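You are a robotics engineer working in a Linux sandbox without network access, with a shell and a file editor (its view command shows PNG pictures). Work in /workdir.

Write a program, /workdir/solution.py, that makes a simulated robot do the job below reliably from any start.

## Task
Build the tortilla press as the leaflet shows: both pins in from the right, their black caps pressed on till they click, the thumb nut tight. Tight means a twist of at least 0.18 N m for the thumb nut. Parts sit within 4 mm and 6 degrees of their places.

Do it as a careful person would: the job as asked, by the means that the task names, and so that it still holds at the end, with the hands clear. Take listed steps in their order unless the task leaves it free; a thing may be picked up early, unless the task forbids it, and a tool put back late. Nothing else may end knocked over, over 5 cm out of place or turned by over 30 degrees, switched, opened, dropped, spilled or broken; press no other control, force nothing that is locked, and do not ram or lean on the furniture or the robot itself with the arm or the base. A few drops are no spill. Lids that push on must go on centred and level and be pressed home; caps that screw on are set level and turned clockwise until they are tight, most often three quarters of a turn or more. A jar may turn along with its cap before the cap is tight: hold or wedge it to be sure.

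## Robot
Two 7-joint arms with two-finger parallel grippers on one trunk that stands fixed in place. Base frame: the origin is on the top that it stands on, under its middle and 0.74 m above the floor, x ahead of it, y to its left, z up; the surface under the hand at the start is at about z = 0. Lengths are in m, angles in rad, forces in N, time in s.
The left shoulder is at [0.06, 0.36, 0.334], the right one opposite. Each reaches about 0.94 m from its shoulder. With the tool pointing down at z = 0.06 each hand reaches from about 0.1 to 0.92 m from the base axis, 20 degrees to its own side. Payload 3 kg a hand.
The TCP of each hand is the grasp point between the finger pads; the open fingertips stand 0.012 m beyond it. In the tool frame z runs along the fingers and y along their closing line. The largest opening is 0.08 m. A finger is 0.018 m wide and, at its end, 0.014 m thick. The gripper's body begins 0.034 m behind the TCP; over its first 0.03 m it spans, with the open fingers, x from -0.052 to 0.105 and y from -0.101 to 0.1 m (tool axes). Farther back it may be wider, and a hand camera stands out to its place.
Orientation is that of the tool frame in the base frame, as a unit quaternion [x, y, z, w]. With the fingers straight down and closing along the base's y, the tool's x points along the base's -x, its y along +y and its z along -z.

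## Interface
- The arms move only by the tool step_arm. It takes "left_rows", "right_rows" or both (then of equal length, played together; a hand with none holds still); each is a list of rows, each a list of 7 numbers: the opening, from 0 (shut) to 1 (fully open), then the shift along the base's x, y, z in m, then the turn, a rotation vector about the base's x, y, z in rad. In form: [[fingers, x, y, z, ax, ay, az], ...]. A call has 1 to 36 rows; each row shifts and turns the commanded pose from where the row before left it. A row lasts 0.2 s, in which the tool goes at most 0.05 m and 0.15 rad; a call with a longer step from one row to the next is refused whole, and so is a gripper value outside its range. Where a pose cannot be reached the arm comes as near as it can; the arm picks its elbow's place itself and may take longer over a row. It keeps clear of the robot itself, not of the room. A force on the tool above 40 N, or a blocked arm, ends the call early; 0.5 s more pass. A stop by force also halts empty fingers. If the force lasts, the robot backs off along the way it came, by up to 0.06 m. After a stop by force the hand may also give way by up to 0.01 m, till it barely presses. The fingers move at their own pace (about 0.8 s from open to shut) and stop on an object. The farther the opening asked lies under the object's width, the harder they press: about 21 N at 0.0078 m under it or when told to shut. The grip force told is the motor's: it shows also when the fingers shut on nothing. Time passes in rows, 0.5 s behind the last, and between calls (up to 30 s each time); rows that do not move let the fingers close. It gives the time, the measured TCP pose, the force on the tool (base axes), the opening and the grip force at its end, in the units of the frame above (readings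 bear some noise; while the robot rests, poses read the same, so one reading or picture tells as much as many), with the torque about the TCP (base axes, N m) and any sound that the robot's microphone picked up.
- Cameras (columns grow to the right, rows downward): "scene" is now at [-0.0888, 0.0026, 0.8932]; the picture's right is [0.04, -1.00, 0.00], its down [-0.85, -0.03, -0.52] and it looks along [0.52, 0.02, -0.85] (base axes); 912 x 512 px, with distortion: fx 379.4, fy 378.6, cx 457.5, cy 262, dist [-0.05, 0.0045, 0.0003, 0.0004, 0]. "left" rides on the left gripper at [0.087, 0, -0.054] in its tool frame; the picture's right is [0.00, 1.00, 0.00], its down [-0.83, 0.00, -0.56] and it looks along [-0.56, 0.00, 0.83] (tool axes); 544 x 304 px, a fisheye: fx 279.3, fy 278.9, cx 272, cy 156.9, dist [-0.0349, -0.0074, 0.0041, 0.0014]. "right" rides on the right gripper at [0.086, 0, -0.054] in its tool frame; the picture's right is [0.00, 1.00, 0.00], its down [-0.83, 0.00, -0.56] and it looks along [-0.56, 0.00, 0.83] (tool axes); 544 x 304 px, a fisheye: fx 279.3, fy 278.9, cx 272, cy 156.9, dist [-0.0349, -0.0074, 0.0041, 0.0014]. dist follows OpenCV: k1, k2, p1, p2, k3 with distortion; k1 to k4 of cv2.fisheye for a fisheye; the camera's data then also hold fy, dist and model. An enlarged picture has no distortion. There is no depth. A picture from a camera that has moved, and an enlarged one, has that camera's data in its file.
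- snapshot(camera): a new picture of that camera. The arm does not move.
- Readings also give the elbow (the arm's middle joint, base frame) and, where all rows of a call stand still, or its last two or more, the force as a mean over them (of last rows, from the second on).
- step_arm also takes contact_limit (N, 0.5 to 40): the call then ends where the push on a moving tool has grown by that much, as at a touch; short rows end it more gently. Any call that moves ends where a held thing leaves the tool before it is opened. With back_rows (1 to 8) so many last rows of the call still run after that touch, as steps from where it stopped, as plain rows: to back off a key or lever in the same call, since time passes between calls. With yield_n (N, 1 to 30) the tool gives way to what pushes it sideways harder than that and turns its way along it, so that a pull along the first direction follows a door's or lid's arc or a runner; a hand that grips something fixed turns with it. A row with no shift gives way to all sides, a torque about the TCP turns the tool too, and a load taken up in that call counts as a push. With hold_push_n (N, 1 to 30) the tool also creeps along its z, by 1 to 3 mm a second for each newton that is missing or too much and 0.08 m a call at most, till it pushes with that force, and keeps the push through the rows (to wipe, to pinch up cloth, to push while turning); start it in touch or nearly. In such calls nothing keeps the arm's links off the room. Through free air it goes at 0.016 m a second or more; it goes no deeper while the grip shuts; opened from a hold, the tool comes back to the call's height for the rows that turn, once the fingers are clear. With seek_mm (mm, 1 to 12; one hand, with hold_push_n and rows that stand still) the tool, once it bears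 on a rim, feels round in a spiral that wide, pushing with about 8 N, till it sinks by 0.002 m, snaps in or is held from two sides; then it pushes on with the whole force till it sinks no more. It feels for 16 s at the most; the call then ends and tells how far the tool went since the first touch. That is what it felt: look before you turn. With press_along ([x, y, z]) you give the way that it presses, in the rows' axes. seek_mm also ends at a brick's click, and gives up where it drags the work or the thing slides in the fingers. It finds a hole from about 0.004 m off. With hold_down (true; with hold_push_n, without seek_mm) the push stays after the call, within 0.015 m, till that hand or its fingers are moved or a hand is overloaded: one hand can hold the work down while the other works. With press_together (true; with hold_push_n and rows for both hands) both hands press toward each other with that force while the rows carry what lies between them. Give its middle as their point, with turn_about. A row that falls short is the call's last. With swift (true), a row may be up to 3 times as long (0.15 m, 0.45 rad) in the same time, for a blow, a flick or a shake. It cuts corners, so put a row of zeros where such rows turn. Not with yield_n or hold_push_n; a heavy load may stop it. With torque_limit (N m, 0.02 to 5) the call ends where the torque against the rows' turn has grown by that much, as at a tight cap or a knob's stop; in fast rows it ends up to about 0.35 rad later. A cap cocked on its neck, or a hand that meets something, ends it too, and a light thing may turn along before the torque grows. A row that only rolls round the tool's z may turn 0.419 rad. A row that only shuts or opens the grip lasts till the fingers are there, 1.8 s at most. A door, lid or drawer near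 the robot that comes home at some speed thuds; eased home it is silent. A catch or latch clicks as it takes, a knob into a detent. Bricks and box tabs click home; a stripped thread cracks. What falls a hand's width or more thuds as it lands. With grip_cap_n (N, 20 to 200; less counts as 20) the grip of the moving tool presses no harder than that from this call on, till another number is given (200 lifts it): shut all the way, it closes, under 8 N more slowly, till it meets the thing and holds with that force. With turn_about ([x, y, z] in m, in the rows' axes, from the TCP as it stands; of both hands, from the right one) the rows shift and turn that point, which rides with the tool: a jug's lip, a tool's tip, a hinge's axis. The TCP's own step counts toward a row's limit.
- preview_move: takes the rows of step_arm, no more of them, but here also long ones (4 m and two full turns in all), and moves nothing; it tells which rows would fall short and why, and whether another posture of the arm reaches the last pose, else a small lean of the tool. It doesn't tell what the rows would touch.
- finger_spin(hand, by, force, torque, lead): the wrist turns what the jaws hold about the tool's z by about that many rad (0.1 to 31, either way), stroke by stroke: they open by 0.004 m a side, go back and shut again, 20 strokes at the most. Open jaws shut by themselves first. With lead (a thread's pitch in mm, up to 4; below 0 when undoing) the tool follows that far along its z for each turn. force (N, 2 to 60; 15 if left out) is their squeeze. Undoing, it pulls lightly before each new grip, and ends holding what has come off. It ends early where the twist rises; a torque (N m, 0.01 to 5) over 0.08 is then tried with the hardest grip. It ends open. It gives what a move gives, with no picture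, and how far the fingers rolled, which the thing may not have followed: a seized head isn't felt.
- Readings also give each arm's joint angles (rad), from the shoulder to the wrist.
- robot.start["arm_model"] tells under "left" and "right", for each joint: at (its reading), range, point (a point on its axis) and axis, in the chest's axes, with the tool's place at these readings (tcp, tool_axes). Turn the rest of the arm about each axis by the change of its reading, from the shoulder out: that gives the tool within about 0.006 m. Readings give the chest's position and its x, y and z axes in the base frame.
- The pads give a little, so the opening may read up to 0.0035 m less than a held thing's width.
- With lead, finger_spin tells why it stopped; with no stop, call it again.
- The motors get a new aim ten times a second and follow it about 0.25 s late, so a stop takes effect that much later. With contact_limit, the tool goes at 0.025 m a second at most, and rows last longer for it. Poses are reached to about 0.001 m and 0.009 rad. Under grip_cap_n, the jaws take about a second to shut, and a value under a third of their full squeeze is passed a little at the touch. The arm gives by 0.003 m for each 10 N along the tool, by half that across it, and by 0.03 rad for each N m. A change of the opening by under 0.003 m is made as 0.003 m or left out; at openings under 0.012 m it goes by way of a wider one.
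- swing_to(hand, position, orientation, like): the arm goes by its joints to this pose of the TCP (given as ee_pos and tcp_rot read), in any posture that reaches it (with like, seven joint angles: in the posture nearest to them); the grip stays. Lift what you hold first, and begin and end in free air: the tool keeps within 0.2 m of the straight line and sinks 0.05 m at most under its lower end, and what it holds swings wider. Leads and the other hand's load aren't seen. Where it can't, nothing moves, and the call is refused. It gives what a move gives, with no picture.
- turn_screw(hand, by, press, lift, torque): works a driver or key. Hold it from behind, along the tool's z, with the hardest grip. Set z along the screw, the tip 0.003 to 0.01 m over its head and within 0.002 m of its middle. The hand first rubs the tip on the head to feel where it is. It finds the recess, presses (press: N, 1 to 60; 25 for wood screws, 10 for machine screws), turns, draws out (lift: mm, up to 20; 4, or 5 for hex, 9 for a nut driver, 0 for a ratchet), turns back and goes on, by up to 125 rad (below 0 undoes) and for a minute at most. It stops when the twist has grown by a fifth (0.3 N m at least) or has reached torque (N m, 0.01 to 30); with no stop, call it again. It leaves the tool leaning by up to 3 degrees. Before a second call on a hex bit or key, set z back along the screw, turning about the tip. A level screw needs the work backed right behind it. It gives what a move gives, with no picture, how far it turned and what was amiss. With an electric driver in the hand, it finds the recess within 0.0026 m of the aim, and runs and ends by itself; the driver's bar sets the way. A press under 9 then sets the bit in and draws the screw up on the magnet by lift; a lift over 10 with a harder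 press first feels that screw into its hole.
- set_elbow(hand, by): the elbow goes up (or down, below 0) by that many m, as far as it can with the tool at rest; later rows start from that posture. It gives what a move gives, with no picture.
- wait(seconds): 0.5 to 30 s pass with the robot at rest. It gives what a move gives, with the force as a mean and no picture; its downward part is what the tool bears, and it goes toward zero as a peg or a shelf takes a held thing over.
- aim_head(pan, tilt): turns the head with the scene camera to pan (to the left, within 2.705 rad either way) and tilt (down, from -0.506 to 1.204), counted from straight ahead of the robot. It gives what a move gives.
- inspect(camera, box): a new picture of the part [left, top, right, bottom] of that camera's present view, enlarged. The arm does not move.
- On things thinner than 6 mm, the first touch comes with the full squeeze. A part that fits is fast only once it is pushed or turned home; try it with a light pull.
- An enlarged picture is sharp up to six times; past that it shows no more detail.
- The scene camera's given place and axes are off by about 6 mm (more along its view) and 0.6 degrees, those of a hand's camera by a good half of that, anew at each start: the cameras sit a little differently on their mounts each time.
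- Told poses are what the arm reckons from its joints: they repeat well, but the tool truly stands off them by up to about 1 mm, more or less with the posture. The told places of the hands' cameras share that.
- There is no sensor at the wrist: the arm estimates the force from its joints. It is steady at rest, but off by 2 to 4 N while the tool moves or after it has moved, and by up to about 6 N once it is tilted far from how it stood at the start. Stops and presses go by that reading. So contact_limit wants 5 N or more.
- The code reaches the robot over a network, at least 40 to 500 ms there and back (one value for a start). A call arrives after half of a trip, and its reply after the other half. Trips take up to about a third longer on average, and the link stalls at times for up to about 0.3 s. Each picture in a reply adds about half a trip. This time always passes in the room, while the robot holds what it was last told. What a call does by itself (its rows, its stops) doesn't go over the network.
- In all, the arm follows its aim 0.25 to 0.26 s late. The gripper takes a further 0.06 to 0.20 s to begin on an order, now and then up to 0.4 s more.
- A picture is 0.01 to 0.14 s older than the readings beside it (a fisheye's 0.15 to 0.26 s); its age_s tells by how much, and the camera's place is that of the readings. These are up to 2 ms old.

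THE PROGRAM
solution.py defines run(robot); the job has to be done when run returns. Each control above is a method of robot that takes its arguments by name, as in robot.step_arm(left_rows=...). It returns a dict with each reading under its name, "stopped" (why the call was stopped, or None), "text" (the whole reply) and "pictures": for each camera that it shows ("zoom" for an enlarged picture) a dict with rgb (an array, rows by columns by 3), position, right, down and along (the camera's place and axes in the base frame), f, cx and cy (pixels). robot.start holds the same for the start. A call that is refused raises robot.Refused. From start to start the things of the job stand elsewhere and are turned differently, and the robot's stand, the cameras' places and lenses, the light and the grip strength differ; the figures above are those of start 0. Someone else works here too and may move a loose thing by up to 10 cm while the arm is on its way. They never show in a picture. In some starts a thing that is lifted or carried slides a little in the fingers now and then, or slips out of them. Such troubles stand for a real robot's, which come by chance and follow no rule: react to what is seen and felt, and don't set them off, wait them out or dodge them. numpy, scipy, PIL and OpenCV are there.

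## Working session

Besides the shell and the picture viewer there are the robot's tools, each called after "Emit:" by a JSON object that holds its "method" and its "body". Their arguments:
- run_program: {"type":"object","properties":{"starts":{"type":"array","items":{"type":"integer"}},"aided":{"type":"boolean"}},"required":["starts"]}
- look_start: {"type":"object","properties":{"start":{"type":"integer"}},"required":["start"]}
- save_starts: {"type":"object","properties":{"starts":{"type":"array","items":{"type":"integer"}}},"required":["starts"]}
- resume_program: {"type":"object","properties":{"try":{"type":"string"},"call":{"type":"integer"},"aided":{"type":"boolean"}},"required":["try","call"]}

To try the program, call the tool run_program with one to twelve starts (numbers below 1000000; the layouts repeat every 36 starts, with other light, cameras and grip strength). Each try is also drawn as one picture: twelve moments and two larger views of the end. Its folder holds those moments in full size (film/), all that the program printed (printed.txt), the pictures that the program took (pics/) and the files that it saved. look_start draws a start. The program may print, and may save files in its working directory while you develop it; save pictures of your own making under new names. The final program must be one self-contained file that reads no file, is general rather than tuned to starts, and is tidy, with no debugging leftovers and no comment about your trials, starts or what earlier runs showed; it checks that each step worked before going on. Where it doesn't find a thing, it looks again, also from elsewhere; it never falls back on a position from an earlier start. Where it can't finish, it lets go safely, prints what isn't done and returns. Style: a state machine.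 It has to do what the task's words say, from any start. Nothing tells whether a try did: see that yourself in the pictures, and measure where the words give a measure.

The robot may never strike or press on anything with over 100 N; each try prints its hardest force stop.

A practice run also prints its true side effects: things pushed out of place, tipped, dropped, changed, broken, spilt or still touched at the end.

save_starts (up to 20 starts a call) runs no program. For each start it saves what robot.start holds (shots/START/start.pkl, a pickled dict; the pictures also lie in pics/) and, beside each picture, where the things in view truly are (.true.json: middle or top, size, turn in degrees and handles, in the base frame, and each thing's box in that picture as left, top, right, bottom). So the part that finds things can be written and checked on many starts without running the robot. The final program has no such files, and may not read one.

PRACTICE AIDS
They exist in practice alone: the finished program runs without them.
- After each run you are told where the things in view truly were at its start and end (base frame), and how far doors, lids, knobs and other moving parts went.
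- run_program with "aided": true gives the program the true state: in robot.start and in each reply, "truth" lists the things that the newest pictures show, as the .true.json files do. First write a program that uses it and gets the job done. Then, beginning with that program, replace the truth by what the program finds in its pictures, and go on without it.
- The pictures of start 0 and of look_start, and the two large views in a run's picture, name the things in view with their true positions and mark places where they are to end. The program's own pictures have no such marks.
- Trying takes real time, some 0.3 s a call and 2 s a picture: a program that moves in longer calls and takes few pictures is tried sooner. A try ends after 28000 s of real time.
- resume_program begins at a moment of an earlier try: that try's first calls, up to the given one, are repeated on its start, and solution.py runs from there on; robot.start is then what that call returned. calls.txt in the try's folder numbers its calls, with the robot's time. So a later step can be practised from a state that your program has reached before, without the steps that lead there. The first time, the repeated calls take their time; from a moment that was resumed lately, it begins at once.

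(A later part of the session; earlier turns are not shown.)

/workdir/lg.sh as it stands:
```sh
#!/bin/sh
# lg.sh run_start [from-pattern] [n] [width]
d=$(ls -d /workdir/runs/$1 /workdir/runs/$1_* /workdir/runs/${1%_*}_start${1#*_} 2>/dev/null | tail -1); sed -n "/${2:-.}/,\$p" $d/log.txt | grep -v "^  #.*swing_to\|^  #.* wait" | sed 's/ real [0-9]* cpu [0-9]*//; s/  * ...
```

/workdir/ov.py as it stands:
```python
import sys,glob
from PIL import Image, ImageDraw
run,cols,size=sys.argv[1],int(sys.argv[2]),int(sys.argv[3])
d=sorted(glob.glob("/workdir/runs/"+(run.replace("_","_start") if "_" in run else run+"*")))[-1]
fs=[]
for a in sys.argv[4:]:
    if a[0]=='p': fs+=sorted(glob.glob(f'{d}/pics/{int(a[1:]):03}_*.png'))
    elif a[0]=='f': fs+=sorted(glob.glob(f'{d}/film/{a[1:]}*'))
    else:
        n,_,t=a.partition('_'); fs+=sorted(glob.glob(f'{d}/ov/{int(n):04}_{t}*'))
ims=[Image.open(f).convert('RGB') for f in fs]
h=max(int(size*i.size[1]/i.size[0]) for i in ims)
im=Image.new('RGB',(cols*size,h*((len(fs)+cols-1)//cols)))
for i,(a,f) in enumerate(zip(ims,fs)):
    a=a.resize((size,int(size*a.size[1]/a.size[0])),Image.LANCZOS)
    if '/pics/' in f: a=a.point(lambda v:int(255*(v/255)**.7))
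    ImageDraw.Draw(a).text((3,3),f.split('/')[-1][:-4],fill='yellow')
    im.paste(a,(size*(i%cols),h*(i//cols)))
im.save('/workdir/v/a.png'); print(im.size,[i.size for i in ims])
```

Emit:
{"method": "run_program", "body": {"starts": [30,2,15,16,17,18,19,20]}}

```text
start 30: the program ran to its end; ended at 1154 s after 624 calls; force stops 0; side effects: none; picture: runs/041_start30/film.png
truly, at the start (base frame, m): short post middle [0.631, -0.22, 0.029], turned 9.0 degrees; tall post middle [0.558, -0.191, 0.058], turned 90.0 degrees; short post middle [0.487, -0.365, 0.023], turned 34.0 degrees; tall post middle [0.558, -0.131, 0.058], turned 90.0 degrees; press plate middle [0.413, -0.168, 0.027], turned 81.0 degrees; dowel middle [0.317, 0.19, 0.018], turned -170.0 degrees; dowel middle [0.354, 0.163, 0.024], turned 119.0 degrees; pressure block middle [0.224, 0.349, 0.007], turned -109.0 degrees; press lever middle [0.479, 0.24, 0.038], turned 175.0 degrees; red grip middle [0.412, 0.146, 0.021], turned -151.0 degrees; long pin middle [0.62, 0.288, 0.022], turned 73.0 degrees; short pin middle [0.565, 0.256, 0.022], turned 86.0 degrees; thumb nut middle [0.371, 0.434, 0.009], turned -43.0 degrees; pin cap middle [0.597, -0.335, 0.015], turned 25.0 degrees; pin cap middle [0.603, -0.29, 0.015], turned -2.0 degrees; post board middle [0.478, -0.221, 0.013], turned 90.0 degrees
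truly, at the end (base frame, m): short post middle [0.582, 0.092, 0.037], turned 90.0 degrees; tall post middle [0.401, 0.006, 0.082], turned 87.0 degrees; short post middle [0.582, -0.044, 0.037], turned 90.0 degrees; tall post middle [0.404, 0.052, 0.084], turned 86.0 degrees; press plate middle [0.504, 0.023, 0.053], turned 90.0 degrees; dowel middle [0.488, -0.015, 0.076], turned 149.0 degrees; dowel middle [0.488, 0.061, 0.076], turned 32.0 degrees; pressure block middle [0.487, 0.022, 0.081], turned -90.0 degrees; press lever middle [0.51, 0.019, 0.118], turned 85.0 degrees; red grip middle [0.496, 0.184, 0.019], turned -180.0 degrees; long pin middle [0.582, 0.024, 0.042], turned 84.0 degrees; short pin middle [0.404, 0.028, 0.118], turned -15.0 degrees; thumb nut middle [0.371, 0.434, 0.009], turned -43.0 degrees; pin cap middle [0.582, -0.067, 0.042], turned -180.0 degrees; pin cap middle [0.402, -0.017, 0.117], turned 171.0 degrees; pin board middle [0.49, 0.284, 0.012], turned 90.0 degrees
The red grip is not seen in its place
The press is not where it was
The press is not where it was
The press is not where it was
The press is not where it was
The press is not where it was
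The press is not where it was
The press is not where it was
The press is not where it was
The press is not where it was
built 13

start 2: the program ran to its end; ended at 1033 s after 614 calls; force stops 0; side effects: none; picture: runs/041_start2/film.png
truly, at the start (base frame, m): short post middle [0.64, -0.148, 0.029], turned -14.0 degrees; tall post middle [0.585, -0.211, 0.058], turned 92.0 degrees; short post middle [0.645, -0.318, 0.029], turned 10.0 degrees; tall post middle [0.583, -0.151, 0.058], turned 92.0 degrees; press plate middle [0.432, -0.268, 0.027], turned -174.0 degrees; dowel middle [0.333, 0.186, 0.024], turned 67.0 degrees; dowel middle [0.297, 0.357, 0.018], turned -55.0 degrees; pressure block middle [0.435, 0.254, 0.013], turned 90.0 degrees; press lever middle [0.5, 0.29, 0.038], turned -180.0 degrees; red grip middle [0.344, 0.266, 0.021], turned -25.0 degrees; long pin middle [0.62, 0.288, 0.022], turned 78.0 degrees; short pin middle [0.565, 0.256, 0.022], turned 87.0 degrees; thumb nut middle [0.314, 0.432, 0.009], turned -75.0 degrees; pin cap middle [0.645, -0.279, 0.015], turned 92.0 degrees; pin cap middle [0.608, -0.09, 0.009], turned 10.0 degrees; pin board middle [0.49, 0.284, 0.012], turned 90.0 degrees
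truly, at the end (base frame, m): short post middle [0.582, 0.092, 0.037], turned 90.0 degrees; tall post middle [0.383, 0.001, 0.064], turned 90.0 degrees; short post middle [0.582, -0.044, 0.037], turned 90.0 degrees; tall post middle [0.383, 0.048, 0.064], turned 90.0 degrees; press plate middle [0.504, 0.023, 0.053], turned 90.0 degrees; dowel middle [0.488, 0.061, 0.076], turned -38.0 degrees; dowel middle [0.488, -0.015, 0.076], turned -31.0 degrees; pressure block middle [0.489, 0.023, 0.081], turned 90.0 degrees; press lever middle [0.488, 0.025, 0.12], turned 90.0 degrees; red grip middle [0.591, 0.025, 0.124], turned -76.0 degrees; long pin middle [0.582, 0.023, 0.042], turned 86.0 degrees; short pin middle [0.384, 0.024, 0.099], turned 4.0 degrees; thumb nut middle [0.591, 0.025, 0.145], turned 150.0 degrees; pin cap middle [0.384, -0.021, 0.099], turned 0.0 degrees; pin cap middle [0.582, -0.067, 0.042], turned -180.0 degrees; pin board middle [0.49, 0.284, 0.012], turned 90.0 degrees
twists [-0.02 -0.01 -0.01 -0.02  0.27  0.    0.01 -0.02  0.01  0.03  0.16  0.21  0.03  0.26]
built 15

start 15: the program ran to its end; ended at 1175 s after 633 calls; force stops 0; side effects: none; picture: runs/041_start15/film.png
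truly, at the start (base frame, m): short post middle [0.712, -0.259, 0.013], turned 101.0 degrees; tall post middle [0.57, -0.196, 0.058], turned 90.0 degrees; short post middle [0.65, -0.138, 0.029], turned -2.0 degrees; tall post middle [0.57, -0.136, 0.058], turned 90.0 degrees; press plate middle [0.417, -0.241, 0.027], turned 166.0 degrees; dowel middle [0.338, 0.247, 0.024], turned 134.0 degrees; dowel middle [0.366, 0.161, 0.024], turned -141.0 degrees; pressure block middle [0.268, 0.32, 0.007], turned -88.0 degrees; press lever middle [0.5, 0.29, 0.038], turned -180.0 degrees; red grip middle [0.422, 0.284, 0.021], turned -17.0 degrees; long pin middle [0.62, 0.288, 0.022], turned 67.0 degrees; short pin middle [0.565, 0.256, 0.022], turned 84.0 degrees; pin cap middle [0.646, -0.198, 0.015], turned -129.0 degrees; pin cap middle [0.648, -0.079, 0.009], turned 0.0 degrees; press base middle [0.48, 0.024, 0.016], turned 90.0 degrees; pin board middle [0.49, 0.284, 0.012], turned 90.0 degrees
truly, at the end (base frame, m): short post middle [0.582, -0.044, 0.037], turned -90.0 degrees; tall post middle [0.382, 0.001, 0.064], turned 90.0 degrees; short post middle [0.582, 0.092, 0.037], turned 90.0 degrees; tall post middle [0.382, 0.048, 0.064], turned 90.0 degrees; press plate middle [0.504, 0.023, 0.053], turned 90.0 degrees; dowel middle [0.488, -0.015, 0.076], turned -4.0 degrees; dowel middle [0.489, 0.062, 0.076], turned -156.0 degrees; pressure block middle [0.489, 0.023, 0.081], turned -90.0 degrees; press lever middle [0.486, 0.025, 0.12], turned 90.0 degrees; red grip middle [0.589, 0.024, 0.125], turned 9.0 degrees; long pin middle [0.582, 0.023, 0.042], turned 83.0 degrees; short pin middle [0.382, 0.025, 0.099], turned 180.0 degrees; thumb nut middle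 [0.589, 0.024, 0.146], turned 140.0 degrees; pin cap middle [0.382, -0.02, 0.099], turned 0.0 degrees; pin cap middle [0.582, -0.067, 0.042], turned 180.0 degrees; pin board middle [0.49, 0.284, 0.012], turned 90.0 degrees
twists [-0.03  0.   -0.03 -0.01  0.01 -0.02 -0.01 -0.02  0.02  0.02  0.44  0.15  0.43  0.2   0.24]
built 15

start 16: the program ran to its end; ended at 1182 s after 666 calls; force stops 0; side effects: none; picture: runs/041_start16/film.png
truly, at the start (base frame, m): short post middle [0.611, -0.328, 0.03], turned -42.0 degrees; tall post middle [0.581, -0.19, 0.058], turned 87.0 degrees; short post middle [0.51, -0.32, 0.029], turned -3.0 degrees; tall post middle [0.584, -0.13, 0.058], turned 87.0 degrees; press plate middle [0.412, -0.154, 0.027], turned 88.0 degrees; dowel middle [0.211, 0.25, 0.018], turned 165.0 degrees; dowel middle [0.389, 0.162, 0.024], turned -121.0 degrees; pressure block middle [0.449, 0.24, 0.013], turned -75.0 degrees; press lever middle [0.5, 0.29, 0.038], turned -180.0 degrees; red grip middle [0.351, 0.313, 0.021], turned 73.0 degrees; long pin middle [0.62, 0.288, 0.022], turned 84.0 degrees; short pin middle [0.565, 0.256, 0.022], turned 88.0 degrees; thumb nut middle [0.344, 0.411, 0.012], turned 162.0 degrees; pin cap middle [0.642, -0.197, 0.015], turned 102.0 degrees; pin cap middle [0.645, -0.107, 0.015], turned 101.0 degrees; post board middle [0.499, -0.216, 0.013], turned 87.0 degrees
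truly, at the end (base frame, m): short post middle [0.582, -0.044, 0.037], turned -90.0 degrees; tall post middle [0.382, 0.001, 0.064], turned 90.0 degrees; short post middle [0.582, 0.092, 0.037], turned 90.0 degrees; tall post middle [0.382, 0.048, 0.064], turned 90.0 degrees; press plate middle [0.504, 0.023, 0.053], turned 90.0 degrees; dowel middle [0.488, -0.015, 0.076], turned 35.0 degrees; dowel middle [0.488, 0.061, 0.076], turned -86.0 degrees; pressure block middle [0.489, 0.023, 0.081], turned -90.0 degrees; press lever middle [0.486, 0.026, 0.12], turned 90.0 degrees; red grip middle [0.589, 0.025, 0.125], turned -57.0 degrees; long pin middle [0.583, 0.023, 0.042], turned 82.0 degrees; short pin middle [0.382, 0.025, 0.099], turned 180.0 degrees; thumb nut middle [0.589, 0.025, 0.146], turned -25.0 degrees; pin cap middle [0.582, -0.067, 0.042], turned 180.0 degrees; pin cap middle [0.382, -0.019, 0.099], turned 0.0 degrees; pin board middle [0.49, 0.284, 0.012], turned 90.0 degrees
twists [-0.01  0.   -0.03 -0.01 -0.01 -0.04 -0.01  0.01  0.02 -0.01 -0.03 -0.02  0.    0.    0.   -0.02 -0.03 -0.01 -0.02 -0.03 -0.01  0.24  0.59  0.06  0.37]
built 15

start 17: the program ran to its end; ended at 1309 s after 694 calls; force stops 0; side effects: none; picture: runs/041_start17/film.png
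truly, at the start (base frame, m): short post middle [0.637, -0.256, 0.019], turned 94.0 degrees; tall post middle [0.581, -0.183, 0.058], turned 92.0 degrees; short post middle [0.526, -0.323, 0.029], turned 116.0 degrees; tall post middle [0.579, -0.123, 0.058], turned 92.0 degrees; press plate middle [0.442, -0.219, 0.027], turned 92.0 degrees; dowel middle [0.208, 0.31, 0.018], turned -169.0 degrees; dowel middle [0.392, 0.203, 0.024], turned -17.0 degrees; pressure block middle [0.435, 0.254, 0.013], turned 90.0 degrees; press lever middle [0.5, 0.258, 0.038], turned -8.0 degrees; red grip middle [0.356, 0.284, 0.021], turned 123.0 degrees; long pin middle [0.62, 0.288, 0.022], turned 77.0 degrees; short pin middle [0.565, 0.256, 0.022], turned 87.0 degrees; thumb nut middle [0.317, 0.398, 0.01], turned -97.0 degrees; pin cap middle [0.662, -0.29, 0.015], turned 73.0 degrees; pin cap middle [0.655, -0.11, 0.015], turned -115.0 degrees; press base middle [0.48, 0.024, 0.016], turned 90.0 degrees
truly, at the end (base frame, m): short post middle [0.582, 0.092, 0.037], turned -90.0 degrees; tall post middle [0.382, 0.001, 0.064], turned 90.0 degrees; short post middle [0.582, -0.044, 0.037], turned -90.0 degrees; tall post middle [0.382, 0.048, 0.064], turned 90.0 degrees; press plate middle [0.504, 0.023, 0.053], turned 90.0 degrees; dowel middle [0.488, -0.015, 0.076], turned 165.0 degrees; dowel middle [0.488, 0.061, 0.076], turned 30.0 degrees; pressure block middle [0.489, 0.023, 0.081], turned 90.0 degrees; press lever middle [0.486, 0.026, 0.12], turned 90.0 degrees; red grip middle [0.589, 0.026, 0.125], turned 84.0 degrees; long pin middle [0.582, 0.023, 0.042], turned 86.0 degrees; short pin middle [0.383, 0.026, 0.099], turned 5.0 degrees; thumb nut middle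 [0.589, 0.025, 0.146], turned 62.0 degrees; pin cap middle [0.582, -0.068, 0.042], turned 180.0 degrees; pin cap middle [0.382, -0.019, 0.099], turned 0.0 degrees; pin board middle [0.49, 0.284, 0.012], turned 90.0 degrees
twists [-0.03  0.   -0.03  0.   -0.03 -0.03  0.01 -0.01 -0.01 -0.02 -0.01  0.01 -0.02 -0.01  0.01  0.04  0.01 -0.03  0.12  0.32  0.    0.26  0.46]
built 15

start 18: the program ran to its end; ended at 1296 s after 739 calls; force stops 0; side effects: none; picture: runs/041_start18/film.png
truly, at the start (base frame, m): short post middle [0.556, -0.151, 0.029], turned -57.0 degrees; tall post middle [0.612, -0.195, 0.058], turned 89.0 degrees; short post middle [0.663, -0.115, 0.029], turned -176.0 degrees; tall post middle [0.613, -0.135, 0.058], turned 89.0 degrees; press plate middle [0.428, -0.316, 0.027], turned -19.0 degrees; dowel middle [0.382, 0.167, 0.024], turned 18.0 degrees; dowel middle [0.379, 0.225, 0.024], turned 149.0 degrees; pressure block middle [0.337, 0.295, 0.011], turned -12.0 degrees; press lever middle [0.55, 0.29, 0.038], turned -180.0 degrees; red grip middle [0.437, 0.28, 0.021], turned 54.0 degrees; long pin middle [0.67, 0.288, 0.022], turned 72.0 degrees; short pin middle [0.615, 0.256, 0.022], turned 85.0 degrees; thumb nut middle [0.369, 0.451, 0.006], turned -6.0 degrees; pin cap middle [0.674, -0.321, 0.015], turned -114.0 degrees; pin cap middle [0.67, -0.264, 0.015], turned -115.0 degrees; press base middle [0.53, 0.024, 0.016], turned 90.0 degrees
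truly, at the end (base frame, m): short post middle [0.632, -0.044, 0.037], turned -90.0 degrees; tall post middle [0.432, 0.001, 0.064], turned 90.0 degrees; short post middle [0.632, 0.092, 0.037], turned -90.0 degrees; tall post middle [0.432, 0.048, 0.064], turned 90.0 degrees; press plate middle [0.554, 0.023, 0.053], turned 90.0 degrees; dowel middle [0.538, 0.061, 0.076], turned 20.0 degrees; dowel middle [0.538, -0.015, 0.076], turned 142.0 degrees; pressure block middle [0.539, 0.023, 0.081], turned 90.0 degrees; press lever middle [0.537, 0.025, 0.12], turned 90.0 degrees; red grip middle [0.639, 0.025, 0.125], turned 65.0 degrees; long pin middle [0.632, 0.023, 0.042], turned 85.0 degrees; short pin middle [0.432, 0.024, 0.099], turned -180.0 degrees; thumb nut middle [0.639, 0.025, 0.146], turned -118.0 degrees; pin cap middle [0.433, -0.02, 0.099], turned -180.0 degrees; pin cap middle [0.632, -0.067, 0.042], turned 0.0 degrees; pin board middle [0.54, 0.284, 0.012], turned 90.0 degrees
Trouble: the right short post is not where it was
twists [ 0.   -0.02 -0.01 -0.01  0.02  0.   -0.01 -0.03 -0.03  0.02  0.01 -0.03  0.    0.01 -0.03  0.02 -0.01  0.01  0.03  0.   -0.01 -0.01 -0.03 -0.03 -0.03 -0.03 -0.03 -0.01 -0.01  0.01  0.08  0.    0.02
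  0.34  0.03  0.11  0.24  0.11  0.19 -0.01  0.11  0.14  0.04  0.16  0.24]
built 15

start 19: the program ran to its end; ended at 1153 s after 671 calls; force stops 0; side effects: none; picture: runs/041_start19/film.png
truly, at the start (base frame, m): short post middle [0.482, -0.171, 0.029], turned 117.0 degrees; tall post middle [0.579, -0.194, 0.058], turned 93.0 degrees; short post middle [0.654, -0.296, 0.029], turned -96.0 degrees; tall post middle [0.576, -0.134, 0.058], turned 93.0 degrees; press plate middle [0.391, -0.319, 0.027], turned -60.0 degrees; dowel middle [0.316, 0.172, 0.018], turned 58.0 degrees; dowel middle [0.357, 0.366, 0.024], turned -128.0 degrees; pressure block middle [0.435, 0.254, 0.013], turned 90.0 degrees; press lever middle [0.5, 0.29, 0.038], turned -180.0 degrees; red grip middle [0.207, 0.314, 0.015], turned -67.0 degrees; long pin middle [0.62, 0.288, 0.022], turned 67.0 degrees; short pin middle [0.565, 0.256, 0.022], turned 84.0 degrees; thumb nut middle [0.262, 0.405, 0.006], turned -99.0 degrees; pin cap middle [0.646, -0.154, 0.015], turned -42.0 degrees; pin cap middle [0.63, -0.112, 0.015], turned 27.0 degrees; pin board middle [0.49, 0.284, 0.012], turned 90.0 degrees
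truly, at the end (base frame, m): short post middle [0.582, 0.092, 0.037], turned 90.0 degrees; tall post middle [0.382, 0.001, 0.064], turned 90.0 degrees; short post middle [0.582, -0.044, 0.037], turned -90.0 degrees; tall post middle [0.382, 0.048, 0.064], turned 90.0 degrees; press plate middle [0.504, 0.023, 0.053], turned 90.0 degrees; dowel middle [0.488, 0.061, 0.076], turned 82.0 degrees; dowel middle [0.487, -0.015, 0.076], turned -173.0 degrees; pressure block middle [0.488, 0.023, 0.081], turned 90.0 degrees; press lever middle [0.486, 0.025, 0.12], turned 89.0 degrees; red grip middle [0.589, 0.024, 0.125], turned -3.0 degrees; long pin middle [0.582, 0.023, 0.042], turned 84.0 degrees; short pin middle [0.382, 0.025, 0.099], turned 179.0 degrees; thumb nut middle [0.589, 0.024, 0.146], turned -136.0 degrees; pin cap middle [0.582, -0.067, 0.042], turned -180.0 degrees; pin cap middle [0.382, -0.02, 0.099], turned 179.0 degrees; pin board middle [0.49, 0.284, 0.012], turned 90.0 degrees
Trouble: no free way for the right arm
twists [-0.01 -0.02  0.    0.01 -0.01  0.   -0.02 -0.01  0.   -0.02  0.01  0.01 -0.01  0.15  0.16  0.28  0.07  0.18  0.24  0.07  0.16 -0.08  0.11  0.33]
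built 15

start 20: the program ran to its end; ended at 1293 s after 726 calls; force stops 0; side effects: none; picture: runs/041_start20/film.png
truly, at the start (base frame, m): short post middle [0.603, -0.117, 0.029], turned 36.0 degrees; tall post middle [0.573, -0.201, 0.058], turned 101.0 degrees; short post middle [0.642, -0.318, 0.029], turned -25.0 degrees; tall post middle [0.562, -0.142, 0.058], turned 101.0 degrees; press plate middle [0.438, -0.356, 0.027], turned 94.0 degrees; dowel middle [0.356, 0.352, 0.024], turned -109.0 degrees; dowel middle [0.379, 0.163, 0.024], turned 111.0 degrees; pressure block middle [0.435, 0.254, 0.013], turned 90.0 degrees; press lever middle [0.5, 0.29, 0.038], turned 180.0 degrees; red grip middle [0.346, 0.276, 0.021], turned -18.0 degrees; long pin middle [0.62, 0.288, 0.022], turned 77.0 degrees; short pin middle [0.565, 0.256, 0.022], turned 87.0 degrees; thumb nut middle [0.314, 0.373, 0.009], turned -178.0 degrees; pin cap middle [0.635, -0.243, 0.015], turned 133.0 degrees; pin cap middle [0.653, -0.169, 0.015], turned -85.0 degrees; post board middle [0.501, -0.246, 0.013], turned 101.0 degrees
truly, at the end (base frame, m): short post middle [0.582, 0.092, 0.037], turned 90.0 degrees; tall post middle [0.382, 0.001, 0.064], turned -90.0 degrees; short post middle [0.582, -0.044, 0.037], turned 90.0 degrees; tall post middle [0.382, 0.048, 0.064], turned 90.0 degrees; press plate middle [0.504, 0.023, 0.053], turned 90.0 degrees; dowel middle [0.488, -0.015, 0.076], turned -156.0 degrees; dowel middle [0.488, 0.06, 0.076], turned 126.0 degrees; pressure block middle [0.489, 0.023, 0.081], turned 90.0 degrees; press lever middle [0.486, 0.025, 0.12], turned 89.0 degrees; red grip middle [0.589, 0.023, 0.125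], turned -59.0 degrees; long pin middle [0.582, 0.023, 0.042], turned 88.0 degrees; short pin middle [0.382, 0.024, 0.099], turned 180.0 degrees; thumb nut middle [0.589, 0.023, 0.146], turned 142.0 degrees; pin cap middle [0.582, -0.067, 0.042], turned 0.0 degrees; pin cap middle [0.382, -0.02, 0.099], turned 0.0 degrees; pin board middle [0.49, 0.284, 0.012], turned 90.0 degrees
Trouble: no free way for the right arm
twists [-0.01 -0.02 -0.03  0.    0.   -0.01 -0.01 -0.03  0.   -0.02  0.17  0.    0.14  0.17  0.04  0.09  0.18  0.07  0.13 -0.04  0.14  0.19 -0.01  0.14  0.21  0.05  0.15  0.06  0.06  0.18 -0.05  0.12  0.25
  0.07  0.17]
built 15
```

```bash
cd /workdir; ./lg.sh 041_30 "choose .red grip" 75 170
```

```text
== #456 choose [red grip]
 plan red grip [411.3 146.1 20.9] 2s left 0.7 g 0.0 (0, 1, 20, 0) pick 0.2/20 place 0.5/20 
== #456 approach [red grip]
 #459 t857 l 1r [0. 0. 0.] -> [382. 102.3 145.1] F[0. 0.5 0.1] w42.6 
 resight red grip True 0.91 d [0.4 0.5 0.1] [0. 0. 0.] at [411.7 146.6 21. ] [0. -0. 1.]
 #463 t862 l 5r [2.5 -9.6 -28.1] -> [409.4 158. 54.1] F[0.1 1.1 0.4] w42.6 
 resight red grip True 0.89 d [0.1 0.2 0.2] [-0. -0. 0.] at [411.8 146.8 21.2] [-0. 0. 1.]
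== #464 grasp [red grip]
 #465 t866 l 4r [2.1 -9.8 -28. ] {'contact_limit': 8} -> [411.4 148. 26.3] F[-0.2 0.7 0.8] w42.6 
 #466 t867 l 1r [0. 0. 0.] -> [411.4 148. 26.2] F[-0.3 0.8 0.7] w25.0 G21 
 #467 t869 l 5r [0. 0. 44.] -> [411.7 148. 70.5] F[0.5 -0.5 0.4] w25.0 G21 
== #467 carry [red grip]
 load True 0.88 d [0. -0.1 -0.2] [0. 0.1 0. ]
== #471 line_up [red grip]
 load True 0.91 d [0.1 -0.1 -0. ] [0. 0. 0.]
 register 0.70 121/224 875/1205 d [0.1 0.5 -0.4] [0. -0. 0.] at [479.7 23.8 -0.3] head [0.2 0.3 -0.2]
 confirm lever 0.42 0.26/0.63/0.5 0.39/0.83/1.0 off [0. 0. 0.] [0. 0. 0.]
 #474 t880 l 6r [0.4 0.7 -40.5] -> [588.8 24.7 174.5] F[0.7 1.1 0.7] w25.0 G21 
 load True 0.90 d [0.1 -0. -0.1] [-0. 0.1 -0. ]
 register 0.69 57/110 826/1136 d [0. -0. -0.] [0. -0. 0.1] at [479.7 23.7 -0.4] head [0.3 0.1 -0.3]
 confirm lever 0.45 0.30/0.76/0.4 0.41/0.83/0.9 off [0. 0. 0.] [0. 0. 0.]
== #476 insert [red grip]
 #477 t885 l 12r [0. 0. -45.6] {'contact_limit': 8} -> [589.6 25.1 129.5] F[3.3 0.2 3.7] w25.0 G21 
 #478 t887 l 1r [0. 0. 0.] -> [588.5 25.1 128.8] F[1.2 -0.1 2.6] w42.1 
 #479 t889 l 7r [10.4 17.6 56.4] -> [599.3 43. 185.5] F[1.1 0.5 0.7] w41.9 
== #479 verify [red grip]
 register 0.55 126/189 607/1145 d [-0.1 -0. 0.4] [-0. 0. -0.1] at [479.6 23.7 0. ] head [0.2 0.2 0. ]
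 confirm lever 0.23 0.27/0.49/0.2 0.17/0.76/0.9 off [0. 0. 0.] [0. 0. 0.]
 confirm red grip 0.13 0.28/0.00/0.5 0.21/0.00/0.7 off [0. 0. 0.] [0. 0. 0.]
 register 0.52 116/238 602/1145 d [1.5 -0. -0.1] [0. -0. 0.1] at [481.1 23.7 -0.1] head [1.3 0.1 0.3]
 confirm lever 0.22 0.27/0.60/0.2 0.18/0.76/0.9 off [0. 0. 0.] [0. 0. 0.]
 confirm red grip 0.11 0.21/0.01/0.7 0.22/0.00/0.7 off [0. 0. 0.] [0. 0. 0.]
 register 0.54 195/352 612/1144 d [-1. -0.1 -0.1] [-0. 0. -0.1] at [480.1 23.6 -0.2] head [0.5 0.1 -0.1]
 confirm lever 0.21 0.27/0.51/0.3 0.17/0.76/0.9 off [0. 0. 0.] [0. 0. 0.]
 confirm red grip 0.11 0.20/0.00/0.7 0.21/0.00/0.7 off [0. -0. 0.] [0. 0. 0.]
PRINT The red grip is not seen in its place
== #489 search [red grip]
 resight red grip False 0.90 d [0. 0. 0.] [0. 0. 0.] at [588.4 23.9 125.1] [-0. -0. 1.]
 find 0s MISSING ['red grip'] leads
 find 0s MISSING ['red grip'] leads
 find 0s MISSING ['red grip'] leads
 find 1s red grip 0.86 [619 90 12] 
== #506 choose [red grip]
 plan red grip [619.1 89.9 11.9] 9s left 5.8 g 0.4 (1, 1, 0, 0) pick 0.6/30 place 0.2/0 [490. 195. 18.5]
== #506 approach [red grip]
 #507 t941 l 1r [0. 0. 0.] -> [419.8 360.1 419.5] F[-0.3 0.2 1.1] w46.1 
 resight red grip True 0.94 d [0.7 -0.2 1.1] [0.4 0.1 -0.3] at [619.8 89.7 13.1] [0.13 -0.99 -0. ]
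 #511 t949 l 5r [-14.1 -2.8 -24.8] -> [639. 92.3 47.3] F[0.8 -0.1 0.4] w46.1 
 resight red grip True 0.92 d [-0.1 0.1 0.1] [-0. -0. 0.2] at [619.7 89.7 13.2] [0.14 -0.99 0. ]
== #512 grasp [red grip]
 #513 t952 l 5r [-15. -1.9 -26. ] {'contact_limit': 8} -> [624.3 90.2 21.6] F[-0.1 -0.2 1.8] w46.1 
 #514 t954 l 1r [0. 0. 0.] -> [624.3 90.3 21.6] F[-0.2 -0.2 1.8] w29.9 G21 
 #515 t956 l 5r [0. 0. 44.] -> [624.2 90.6 65.7] F[0.2 1.8 -0.4] w29.9 G21 
== #515 carry [red grip]
 load True 0.90 d [0.1 -0. -0. ] [-0.2 -0. 0.4]
== #519 lay_down [red grip]
 load True 0.90 d [-0. -0.1 -0.2] [-0.1 -0. 0.2]
 #521 t964 l 1r [0.1 0. -0.2] -> [490.6 195.5 72. ] F[0.4 0.6 1.7] w29.9 G22 
 #522 t967 l 4r [0. 0. -44.5] {'contact_limit': 8} -> [490.3 195.4 28.5] F[-0.2 1.5 2.7] w29.9 G21 STOP
  4 (left hand): touch
 #523 t969 l 1r [0. 0. 0.] -> [490.3 195.4 28.4] F[-0.1 1.4 2.5] w45.9 
 #524 t971 l 6r [0.6 1.8 60. ] -> [490.6 196.7 88.8] F[-0.9 1.3 0.1] w45.9 
== #524 choose [red grip]
 plan red grip [490.1 195. 19.1] 2s left 3.8 g 0.4 (0, 1, 80, 0) pick 1.7/18 place 1.7/80 
== #524 approach [red grip]
 #525 t974 l 1r [0. 0. 0.] -> [490.6 196.7 88.7] F[-0.8 1.3 0.2] w35.8 
 resight red grip True 0.94 d [0.2 -1.5 -0.1] [0. -0.2 0.2] at [490.4 193.4 19.1] [-1. -0. 0.]
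 #529 t981 l 6r [5.2 -9.2 -28.7] -> [480.8 203.1 56.4] F[1.4 1.7 0.5] w35.8 
 resight red grip True 0.94 d [-0.3 0.2 0.2] [-0. 0. 0.] at [490.1 193.6 19.3] [-1. -0. 0.]
== #530 grasp [red grip]
 #531 t985 l 4r [5. -7.5 -28.3] {'contact_limit': 8} -> [486.3 195.8 28.2] F[1.2 0.3 1.4] w35.8 
 #532 t986 l 1r [0. 0. 0.] -> [486.3 195.8 28.1] F[1.2 0.3 1.4] w25.0 G21 
 #533 t988 l 5r [0. 0. 44.] -> [485.9 195.9 72. ] F[0.5 0.9 0.1] w25.0 G21 
== #533 carry [red grip]
 load True 0.87 d [-0.2 -0.3 -0.4] [-0. 0.2 -0.6]
```

```bash
cd /workdir; ./lg.sh 041_30 "line_up .lever" 80 170
```

```text
== #379 line_up [lever]
 load True 0.92 d [-0. -0.2 -0. ] [-0.1 0.1 0.1]
 register 0.76 386/512 445/577 d [0.2 0.6 0. ] [0. -0. 0.1] at [479.2 23.7 0.5] head [0.1 -0. 0. ]
 #382 t721 l 6r [0.9 0.9 -40. ] -> [507.9 23.6 133.4] F[-0.9 -0.5 1. ] w21.9 G21 
 load True 0.93 d [-0. -0.1 -0. ] [-0. 0. 0.1]
 register 0.78 370/478 301/379 d [-0.2 -0.2 0.3] [-0. 0. -0.] at [479. 23.5 0.8] head [0. -0.1 0.1]
== #384 insert [lever]
 #385 t726 l 9r [0. 0. -30.6] {'contact_limit': 8} -> [508.3 23.7 102.5] F[0.2 -0.1 2.8] w21.9 G20 
 #386 t727 l 1r [0. 0. 0.] -> [508.3 23.7 102.4] F[-0.1 0. 2.3] w37.9 
 #387 t729 l 7r [-0.2 0.1 60. ] -> [507.7 24.8 162.3] F[0.4 -0.3 0.6] w37.9 
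== #387 verify [lever]
 register 0.76 416/553 392/506 d [0.3 0.5 -0.4] [0. -0. -0.] at [479.4 24. 0.4] head [0.1 0.3 0. ]
 confirm lever 0.86 0.83/0.89/0.9 0.93/0.89/0.4 off [-0.5 -0.7 -0.1] [-0.2 0.1 0.2]
== #389 tick_off [lever]
== #389 choose [short pin]
 plan short pin [564.1 256.2 21.9] 1s left 0.4 g 0.0 (0, 1, 90, 0) pick 0.2/0 place 0.3/0 
== #389 approach [short pin]
 #390 t733 l 1r [0. 0. 0.] -> [507.6 24.8 162.2] F[0.4 -0.2 0.5] w23.8 
 resight short pin True 0.70 d [0.3 -0.2 -0.1] [0. -0. 0.3] at [564.4 256. 21.8] [0. 1. 0.]
 #394 t741 l 6r [0.2 -0.2 -30.1] -> [564. 268.4 55.1] F[-0.1 0.5 1.7] w23.8 
 resight short pin True 0.70 d [-0. -0. 0.1] [0. -0. -0.] at [564.4 256. 21.9] [0. 1. 0.]
== #395 grasp [short pin]
 #396 t745 l 4r [0. 0. -29.9] {'contact_limit': 8} -> [564.4 267.9 25.6] F[-0.3 0.5 1.6] w23.8 
 #397 t746 l 1r [0. 0. 0.] -> [564.3 267.9 25.6] F[-0.5 0.6 1.7] w6.7 G21 
 #398 t748 l 7r [0. 0. 62.] -> [564.2 268. 87.3] F[-0.3 0.7 0.6] w6.9 G21 
== #398 carry [short pin]
 load True 0.86 d [-0.2 -0.2 -0.3] [0. 0.5 -0.1]
== #401 line_up [short pin]
 load True 0.87 d [0. 0.1 -0.1] [0. 0. 0.]
 register 0.76 47/56 628/832 d [0.2 -0.8 -0.1] [0. 0. 0.] at [479.5 23.2 0.3] head [0.3 -0.2 -0. ]
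 confirm left tall post 0.88 0.00/0.00/0.0 0.88/0.54/0.8 off [0.2 0.3 0. ] [0.3 0. -0.6]
 #404 t756 l 6r [0.2 -0.9 -40.2] -> [381.7 121.4 103.1] F[-0.1 0.1 2. ] w6.9 G21 
 load True 0.90 d [0. -0. -0.] [0. 0. 0.]
 register 0.76 32/44 622/812 d [0.1 0.8 -0.1] [-0. 0. 0.] at [479.6 24.1 0.2] head [0.3 0.6 -0. ]
 confirm left tall post 0.87 0.87/0.36/0.1 0.87/0.54/0.8 off [0. 0.2 0.4] [0.3 -0. -0.7]
 #407 t760 l 5r [-0.1 0.9 0.3] -> [381.6 122.5 102.9] F[-0.2 0.1 1.7] w6.9 G21 
== #407 insert [short pin]
 #408 t762 l 13r [0. -51.5 0. ] {'contact_limit': 8} -> [381.4 87.7 103.2] F[1.1 1.5 1.1] w6.9 G21 STOP
  10 (left hand): touch
 #409 t764 l 5r [0. 4. 0.] -> [382.3 91.4 103.1] F[1. 1.2 0.6] w6.9 G21 
 #410 t766 l 7r [0. -20.6 0. ] {'contact_limit': 8} -> [382. 71.3 103.4] F[-0.1 2.2 0. ] w6.9 G21 
 #411 t768 l 1r [0. 0. 0.] -> [382. 71.3 103.4] F[-0.1 2.3 0.6] w23.8 
 #412 t770 l 6r [-0.2 0.5 60. ] -> [381.1 72.3 163. ] F[0.7 0.6 1.5] w23.8 
== #412 push_pin [short pin]
 #413 t771 l 1r [0. 0. 0.] -> [381.1 72.2 162.8] F[0.8 0.7 1.4] w0.0 G17 
 #416 t778 l 6r [0. 0. -40.] -> [381.8 129. 105.8] F[0.8 0. 0.5] w0.0 G16 
 #417 t781 l 12r [0. -46.8 0. ] {'contact_limit': 8} -> [381.5 82.5 105.7] F[1. 1.4 -0.2] w0.0 G17 
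 #418 t783 l 5r [0. 25. 26.] -> [381.5 107.4 131.5] F[0.2 -0.6 -1.6] w0.0 G16 
== #418 verify [short pin]
 register 0.71 74/82 566/814 d [0.2 -0.3 -0.2] [-0. 0. -0.] at [479.8 23.8 -0. ] head [0.4 0.3 -0.2]
 confirm left tall post 0.91 0.99/0.50/0.4 0.88/0.49/0.8 off [0.1 -0.1 0.2] [0.1 -0. -0.3]
 confirm short pin 0.78 0.85/0.88/0.6 0.72/0.69/0.7 off [-0.6 0.5 -0.3] [-0.1 -0. -0.8]
== #420 tick_off [short pin]
== #420 choose [cap of the short pin]
 plan cap [602.1 -290.7 15. ] 3s right 2.7 g 0.8 (0, 1, 340, 0) pick 0.6/20 place 1.3/70 
== #420 approach [cap of the short pin]
 #423 t794 r 1r [0. 0. 0.] -> [419.4 -359.6 419.8] F[-0.2 1.8 -0.4] w33.9 
 resight cap True 0.96 d [0.4 0.4 0.1] [-0. -0. 0.] at [602.5 -290.3 15.1] [-0. 0. 1.]
 #427 t802 r 6r [10.5 2.1 -28.1] -> [590.4 -291.5 50.9] F[-0.3 -0.6 0.5] w33.9 
 resight cap True 0.96 d [-0.4 -0. 0.4] [-0. 0. -0.] at [602.1 -290.3 15.4] [0. 0. 1.]
== #428 grasp [cap of the short pin]
 #429 t805 r 4r [9.8 1.7 -27.9] {'contact_limit': 8} -> [600.2 -289.8 23.3] F[0.7 -0.4 0.5] w33.9 
 #430 t806 r 1r [0. 0. 0.] -> [600.2 -289.8 23.3] F[1.1 -0.3 0.4] w17.1 G21 
 #431 t808 r 5r [0. 0. 44.] -> [599.9 -290. 67.1] F[0. 1.3 1. ] w17.1 G21 
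== #431 carry [cap of the short pin]
 load True 0.90 d [0.4 0.1 -1.6] [-0. 1.1 0. ]
== #435 brace [cap of the short pin]
 #436 t818 l 1r [0. 0. 0.] -> [420.1 360.1 420.3] F[-1.1 0.2 1.6] w0.0 G17 
 #439 t824 l 6r [0. 0. -40.] -> [382.1 102.6 105.2] F[0.9 -0.4 1.9] w0.0 G17 
 #440 t826 l 6r [0. -18. 0.] {'contact_limit': 8} -> [382.2 84. 105.2] F[0.8 0.9 0.5] w0.0 G16 
== #440 line_up [cap of the short pin]
 load True 0.91 d [-0.1 -0.2 -0.2] [-0. -0.2 0. ]
 register 0.71 76/96 458/659 d [-0.1 -0.3 -0. ] [-0. -0. 0.] at [479.6 23.5 -0.1] head [0.3 0.1 -0.1]
 confirm short pin 0.87 0.00/0.00/0.0 0.87/0.92/0.1 off [-0.5 -0.2 0.1] [0. -0. -0.4]
 #443 t830 r 6r [0.7 -0.1 -39.7] -> [380.9 -46.1 100.4] F[-2.9 0.4 1.1] w17.1 G21 
 load True 0.88 d [0. -0.1 0. ] [-0. -0.3 0. ]
 register 0.72 134/174 480/692 d [0.1 -0. 0. ] [0. 0. -0.] at [479.7 23.5 -0. ] head [0.5 -0. -0. ]
 confirm short pin 0.82 0.89/0.57/0.1 0.77/0.80/0.1 off [-0.1 0.3 -0.3] [0.2 0. -0.1]
 #446 t833 r 5r [0.8 0. -0.6] -> [381.6 -45.9 100.6] F[-3. -0.1 1.6] w17.1 G21 
== #446 insert [cap of the short pin]
```

```bash
cd /workdir; ls runs/041_start30/ov | grep -n "conf" | sed -n '30,70p' | tr '\n' ' '
```

```text
195:0481_conf.jpg 198:0485_conf.jpg 201:0489_conf.jpg 
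```

```bash
cd /workdir; ./lg.sh 041_30 "insert .cap of the short" 30 190; python3 ov.py 041_30 3 600 446_head 456_head 456_conf 473_head 473_reg 481_head
```

```text
== #446 insert [cap of the short pin]
 #447 t835 r 6r [0. 17. 0.] {'contact_limit': 16.0} -> [382.3 -30. 100.8] F[-2.6 -1.8 2.1] w17.1 G21 
 #448 t837 l 3r [0. -2. -0.] -> [382. 84.6 105.5] F[1.4 8.6 1.4] w0.0 G16 
 #448 t837 r 3r [-0. 2. 0.] -> [382.3 -29.9 100.8] F[-2.4 -6.4 2.1] w17.1 G21 
 #449 t838 l 3r [0. -2. -0.] -> [382.2 84.3 105.5] F[1.2 11.9 1.5] w0.0 G17 
 #449 t838 r 3r [-0. 2. 0.] -> [382.3 -29.2 100.9] F[-3.5 -9.9 3. ] w17.3 G21 
 heard: snap
 #450 t840 l 3r [-0. 5. 0.] -> [381.8 85.1 105.5] F[1.1 0.6 1. ] w0.0 G17 
 #450 t840 r 3r [0. -5. -0.] -> [382.2 -29.2 100.8] F[-3.2 -0.4 3.2] w17.3 G21 
 #451 t841 l 2r [0. 17. 0.] -> [381.5 101.7 105.1] F[1. -0.8 0.5] w0.0 G16 
 #452 t843 l 5r [0. 0. 40.] -> [382. 102.4 145.2] F[0. 0.4 -0.1] w0.0 G16 
 #453 t844 r 1r [0. 0. 0.] -> [381.2 -30.4 99.8] F[-3.1 1.1 0. ] w34.2 
 #454 t846 r 6r [0.3 -56.2 21. ] -> [381.4 -86. 120.9] F[-4.2 2. 0.4] w34.2 
== #454 verify [cap of the short pin]
 register 0.73 136/154 567/807 d [-0.1 -0.2 0.2] [-0. -0. 0.] at [479.6 23.2 0.1] head [0.4 -0.2 -0. ]
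 confirm short pin 0.84 0.00/0.00/0.0 0.84/0.73/0.6 off [-0.1 0.5 0.2] [-0. 0. 0.5]
 confirm cap of the short pin 0.73 0.88/0.32/0.4 0.76/0.48/0.4 off [-0.1 0.6 -0.2] [0.2 0. -0. ]
== #456 tick_off [cap of the short pin]
== #456 choose [red grip]
 plan red grip [411.3 146.1 20.9] 2s left 0.7 g 0.0 (0, 1, 20, 0) pick 0.2/20 place 0.5/20 
== #456 approach [red grip]
 #459 t857 l 1r [0. 0. 0.] -> [382. 102.3 145.1] F[0. 0.5 0.1] w42.6 
 resight red grip True 0.91 d [0.4 0.5 0.1] [0. 0. 0.] at [411.7 146.6 21. ] [0. -0. 1.]
 #463 t862 l 5r [2.5 -9.6 -28.1] -> [409.4 158. 54.1] F[0.1 1.1 0.4] w42.6 
 resight red grip True 0.89 d [0.1 0.2 0.2] [-0. -0. 0.] at [411.8 146.8 21.2] [-0. 0. 1.]
== #464 grasp [red grip]
 #465 t866 l 4r [2.1 -9.8 -28. ] {'contact_limit': 8} -> [411.4 148. 26.3] F[-0.2 0.7 0.8] w42.6 
 #466 t867 l 1r [0. 0. 0.] -> [411.4 148. 26.2] F[-0.3 0.8 0.7] w25.0 G21 
 #467 t869 l 5r [0. 0. 44.] -> [411.7 148. 70.5] F[0.5 -0.5 0.4] w25.0 G21 
== #467 carry [red grip]
(1800, 1200) [(912, 514), (544, 544), (912, 514), (544, 544), (912, 514)]
```

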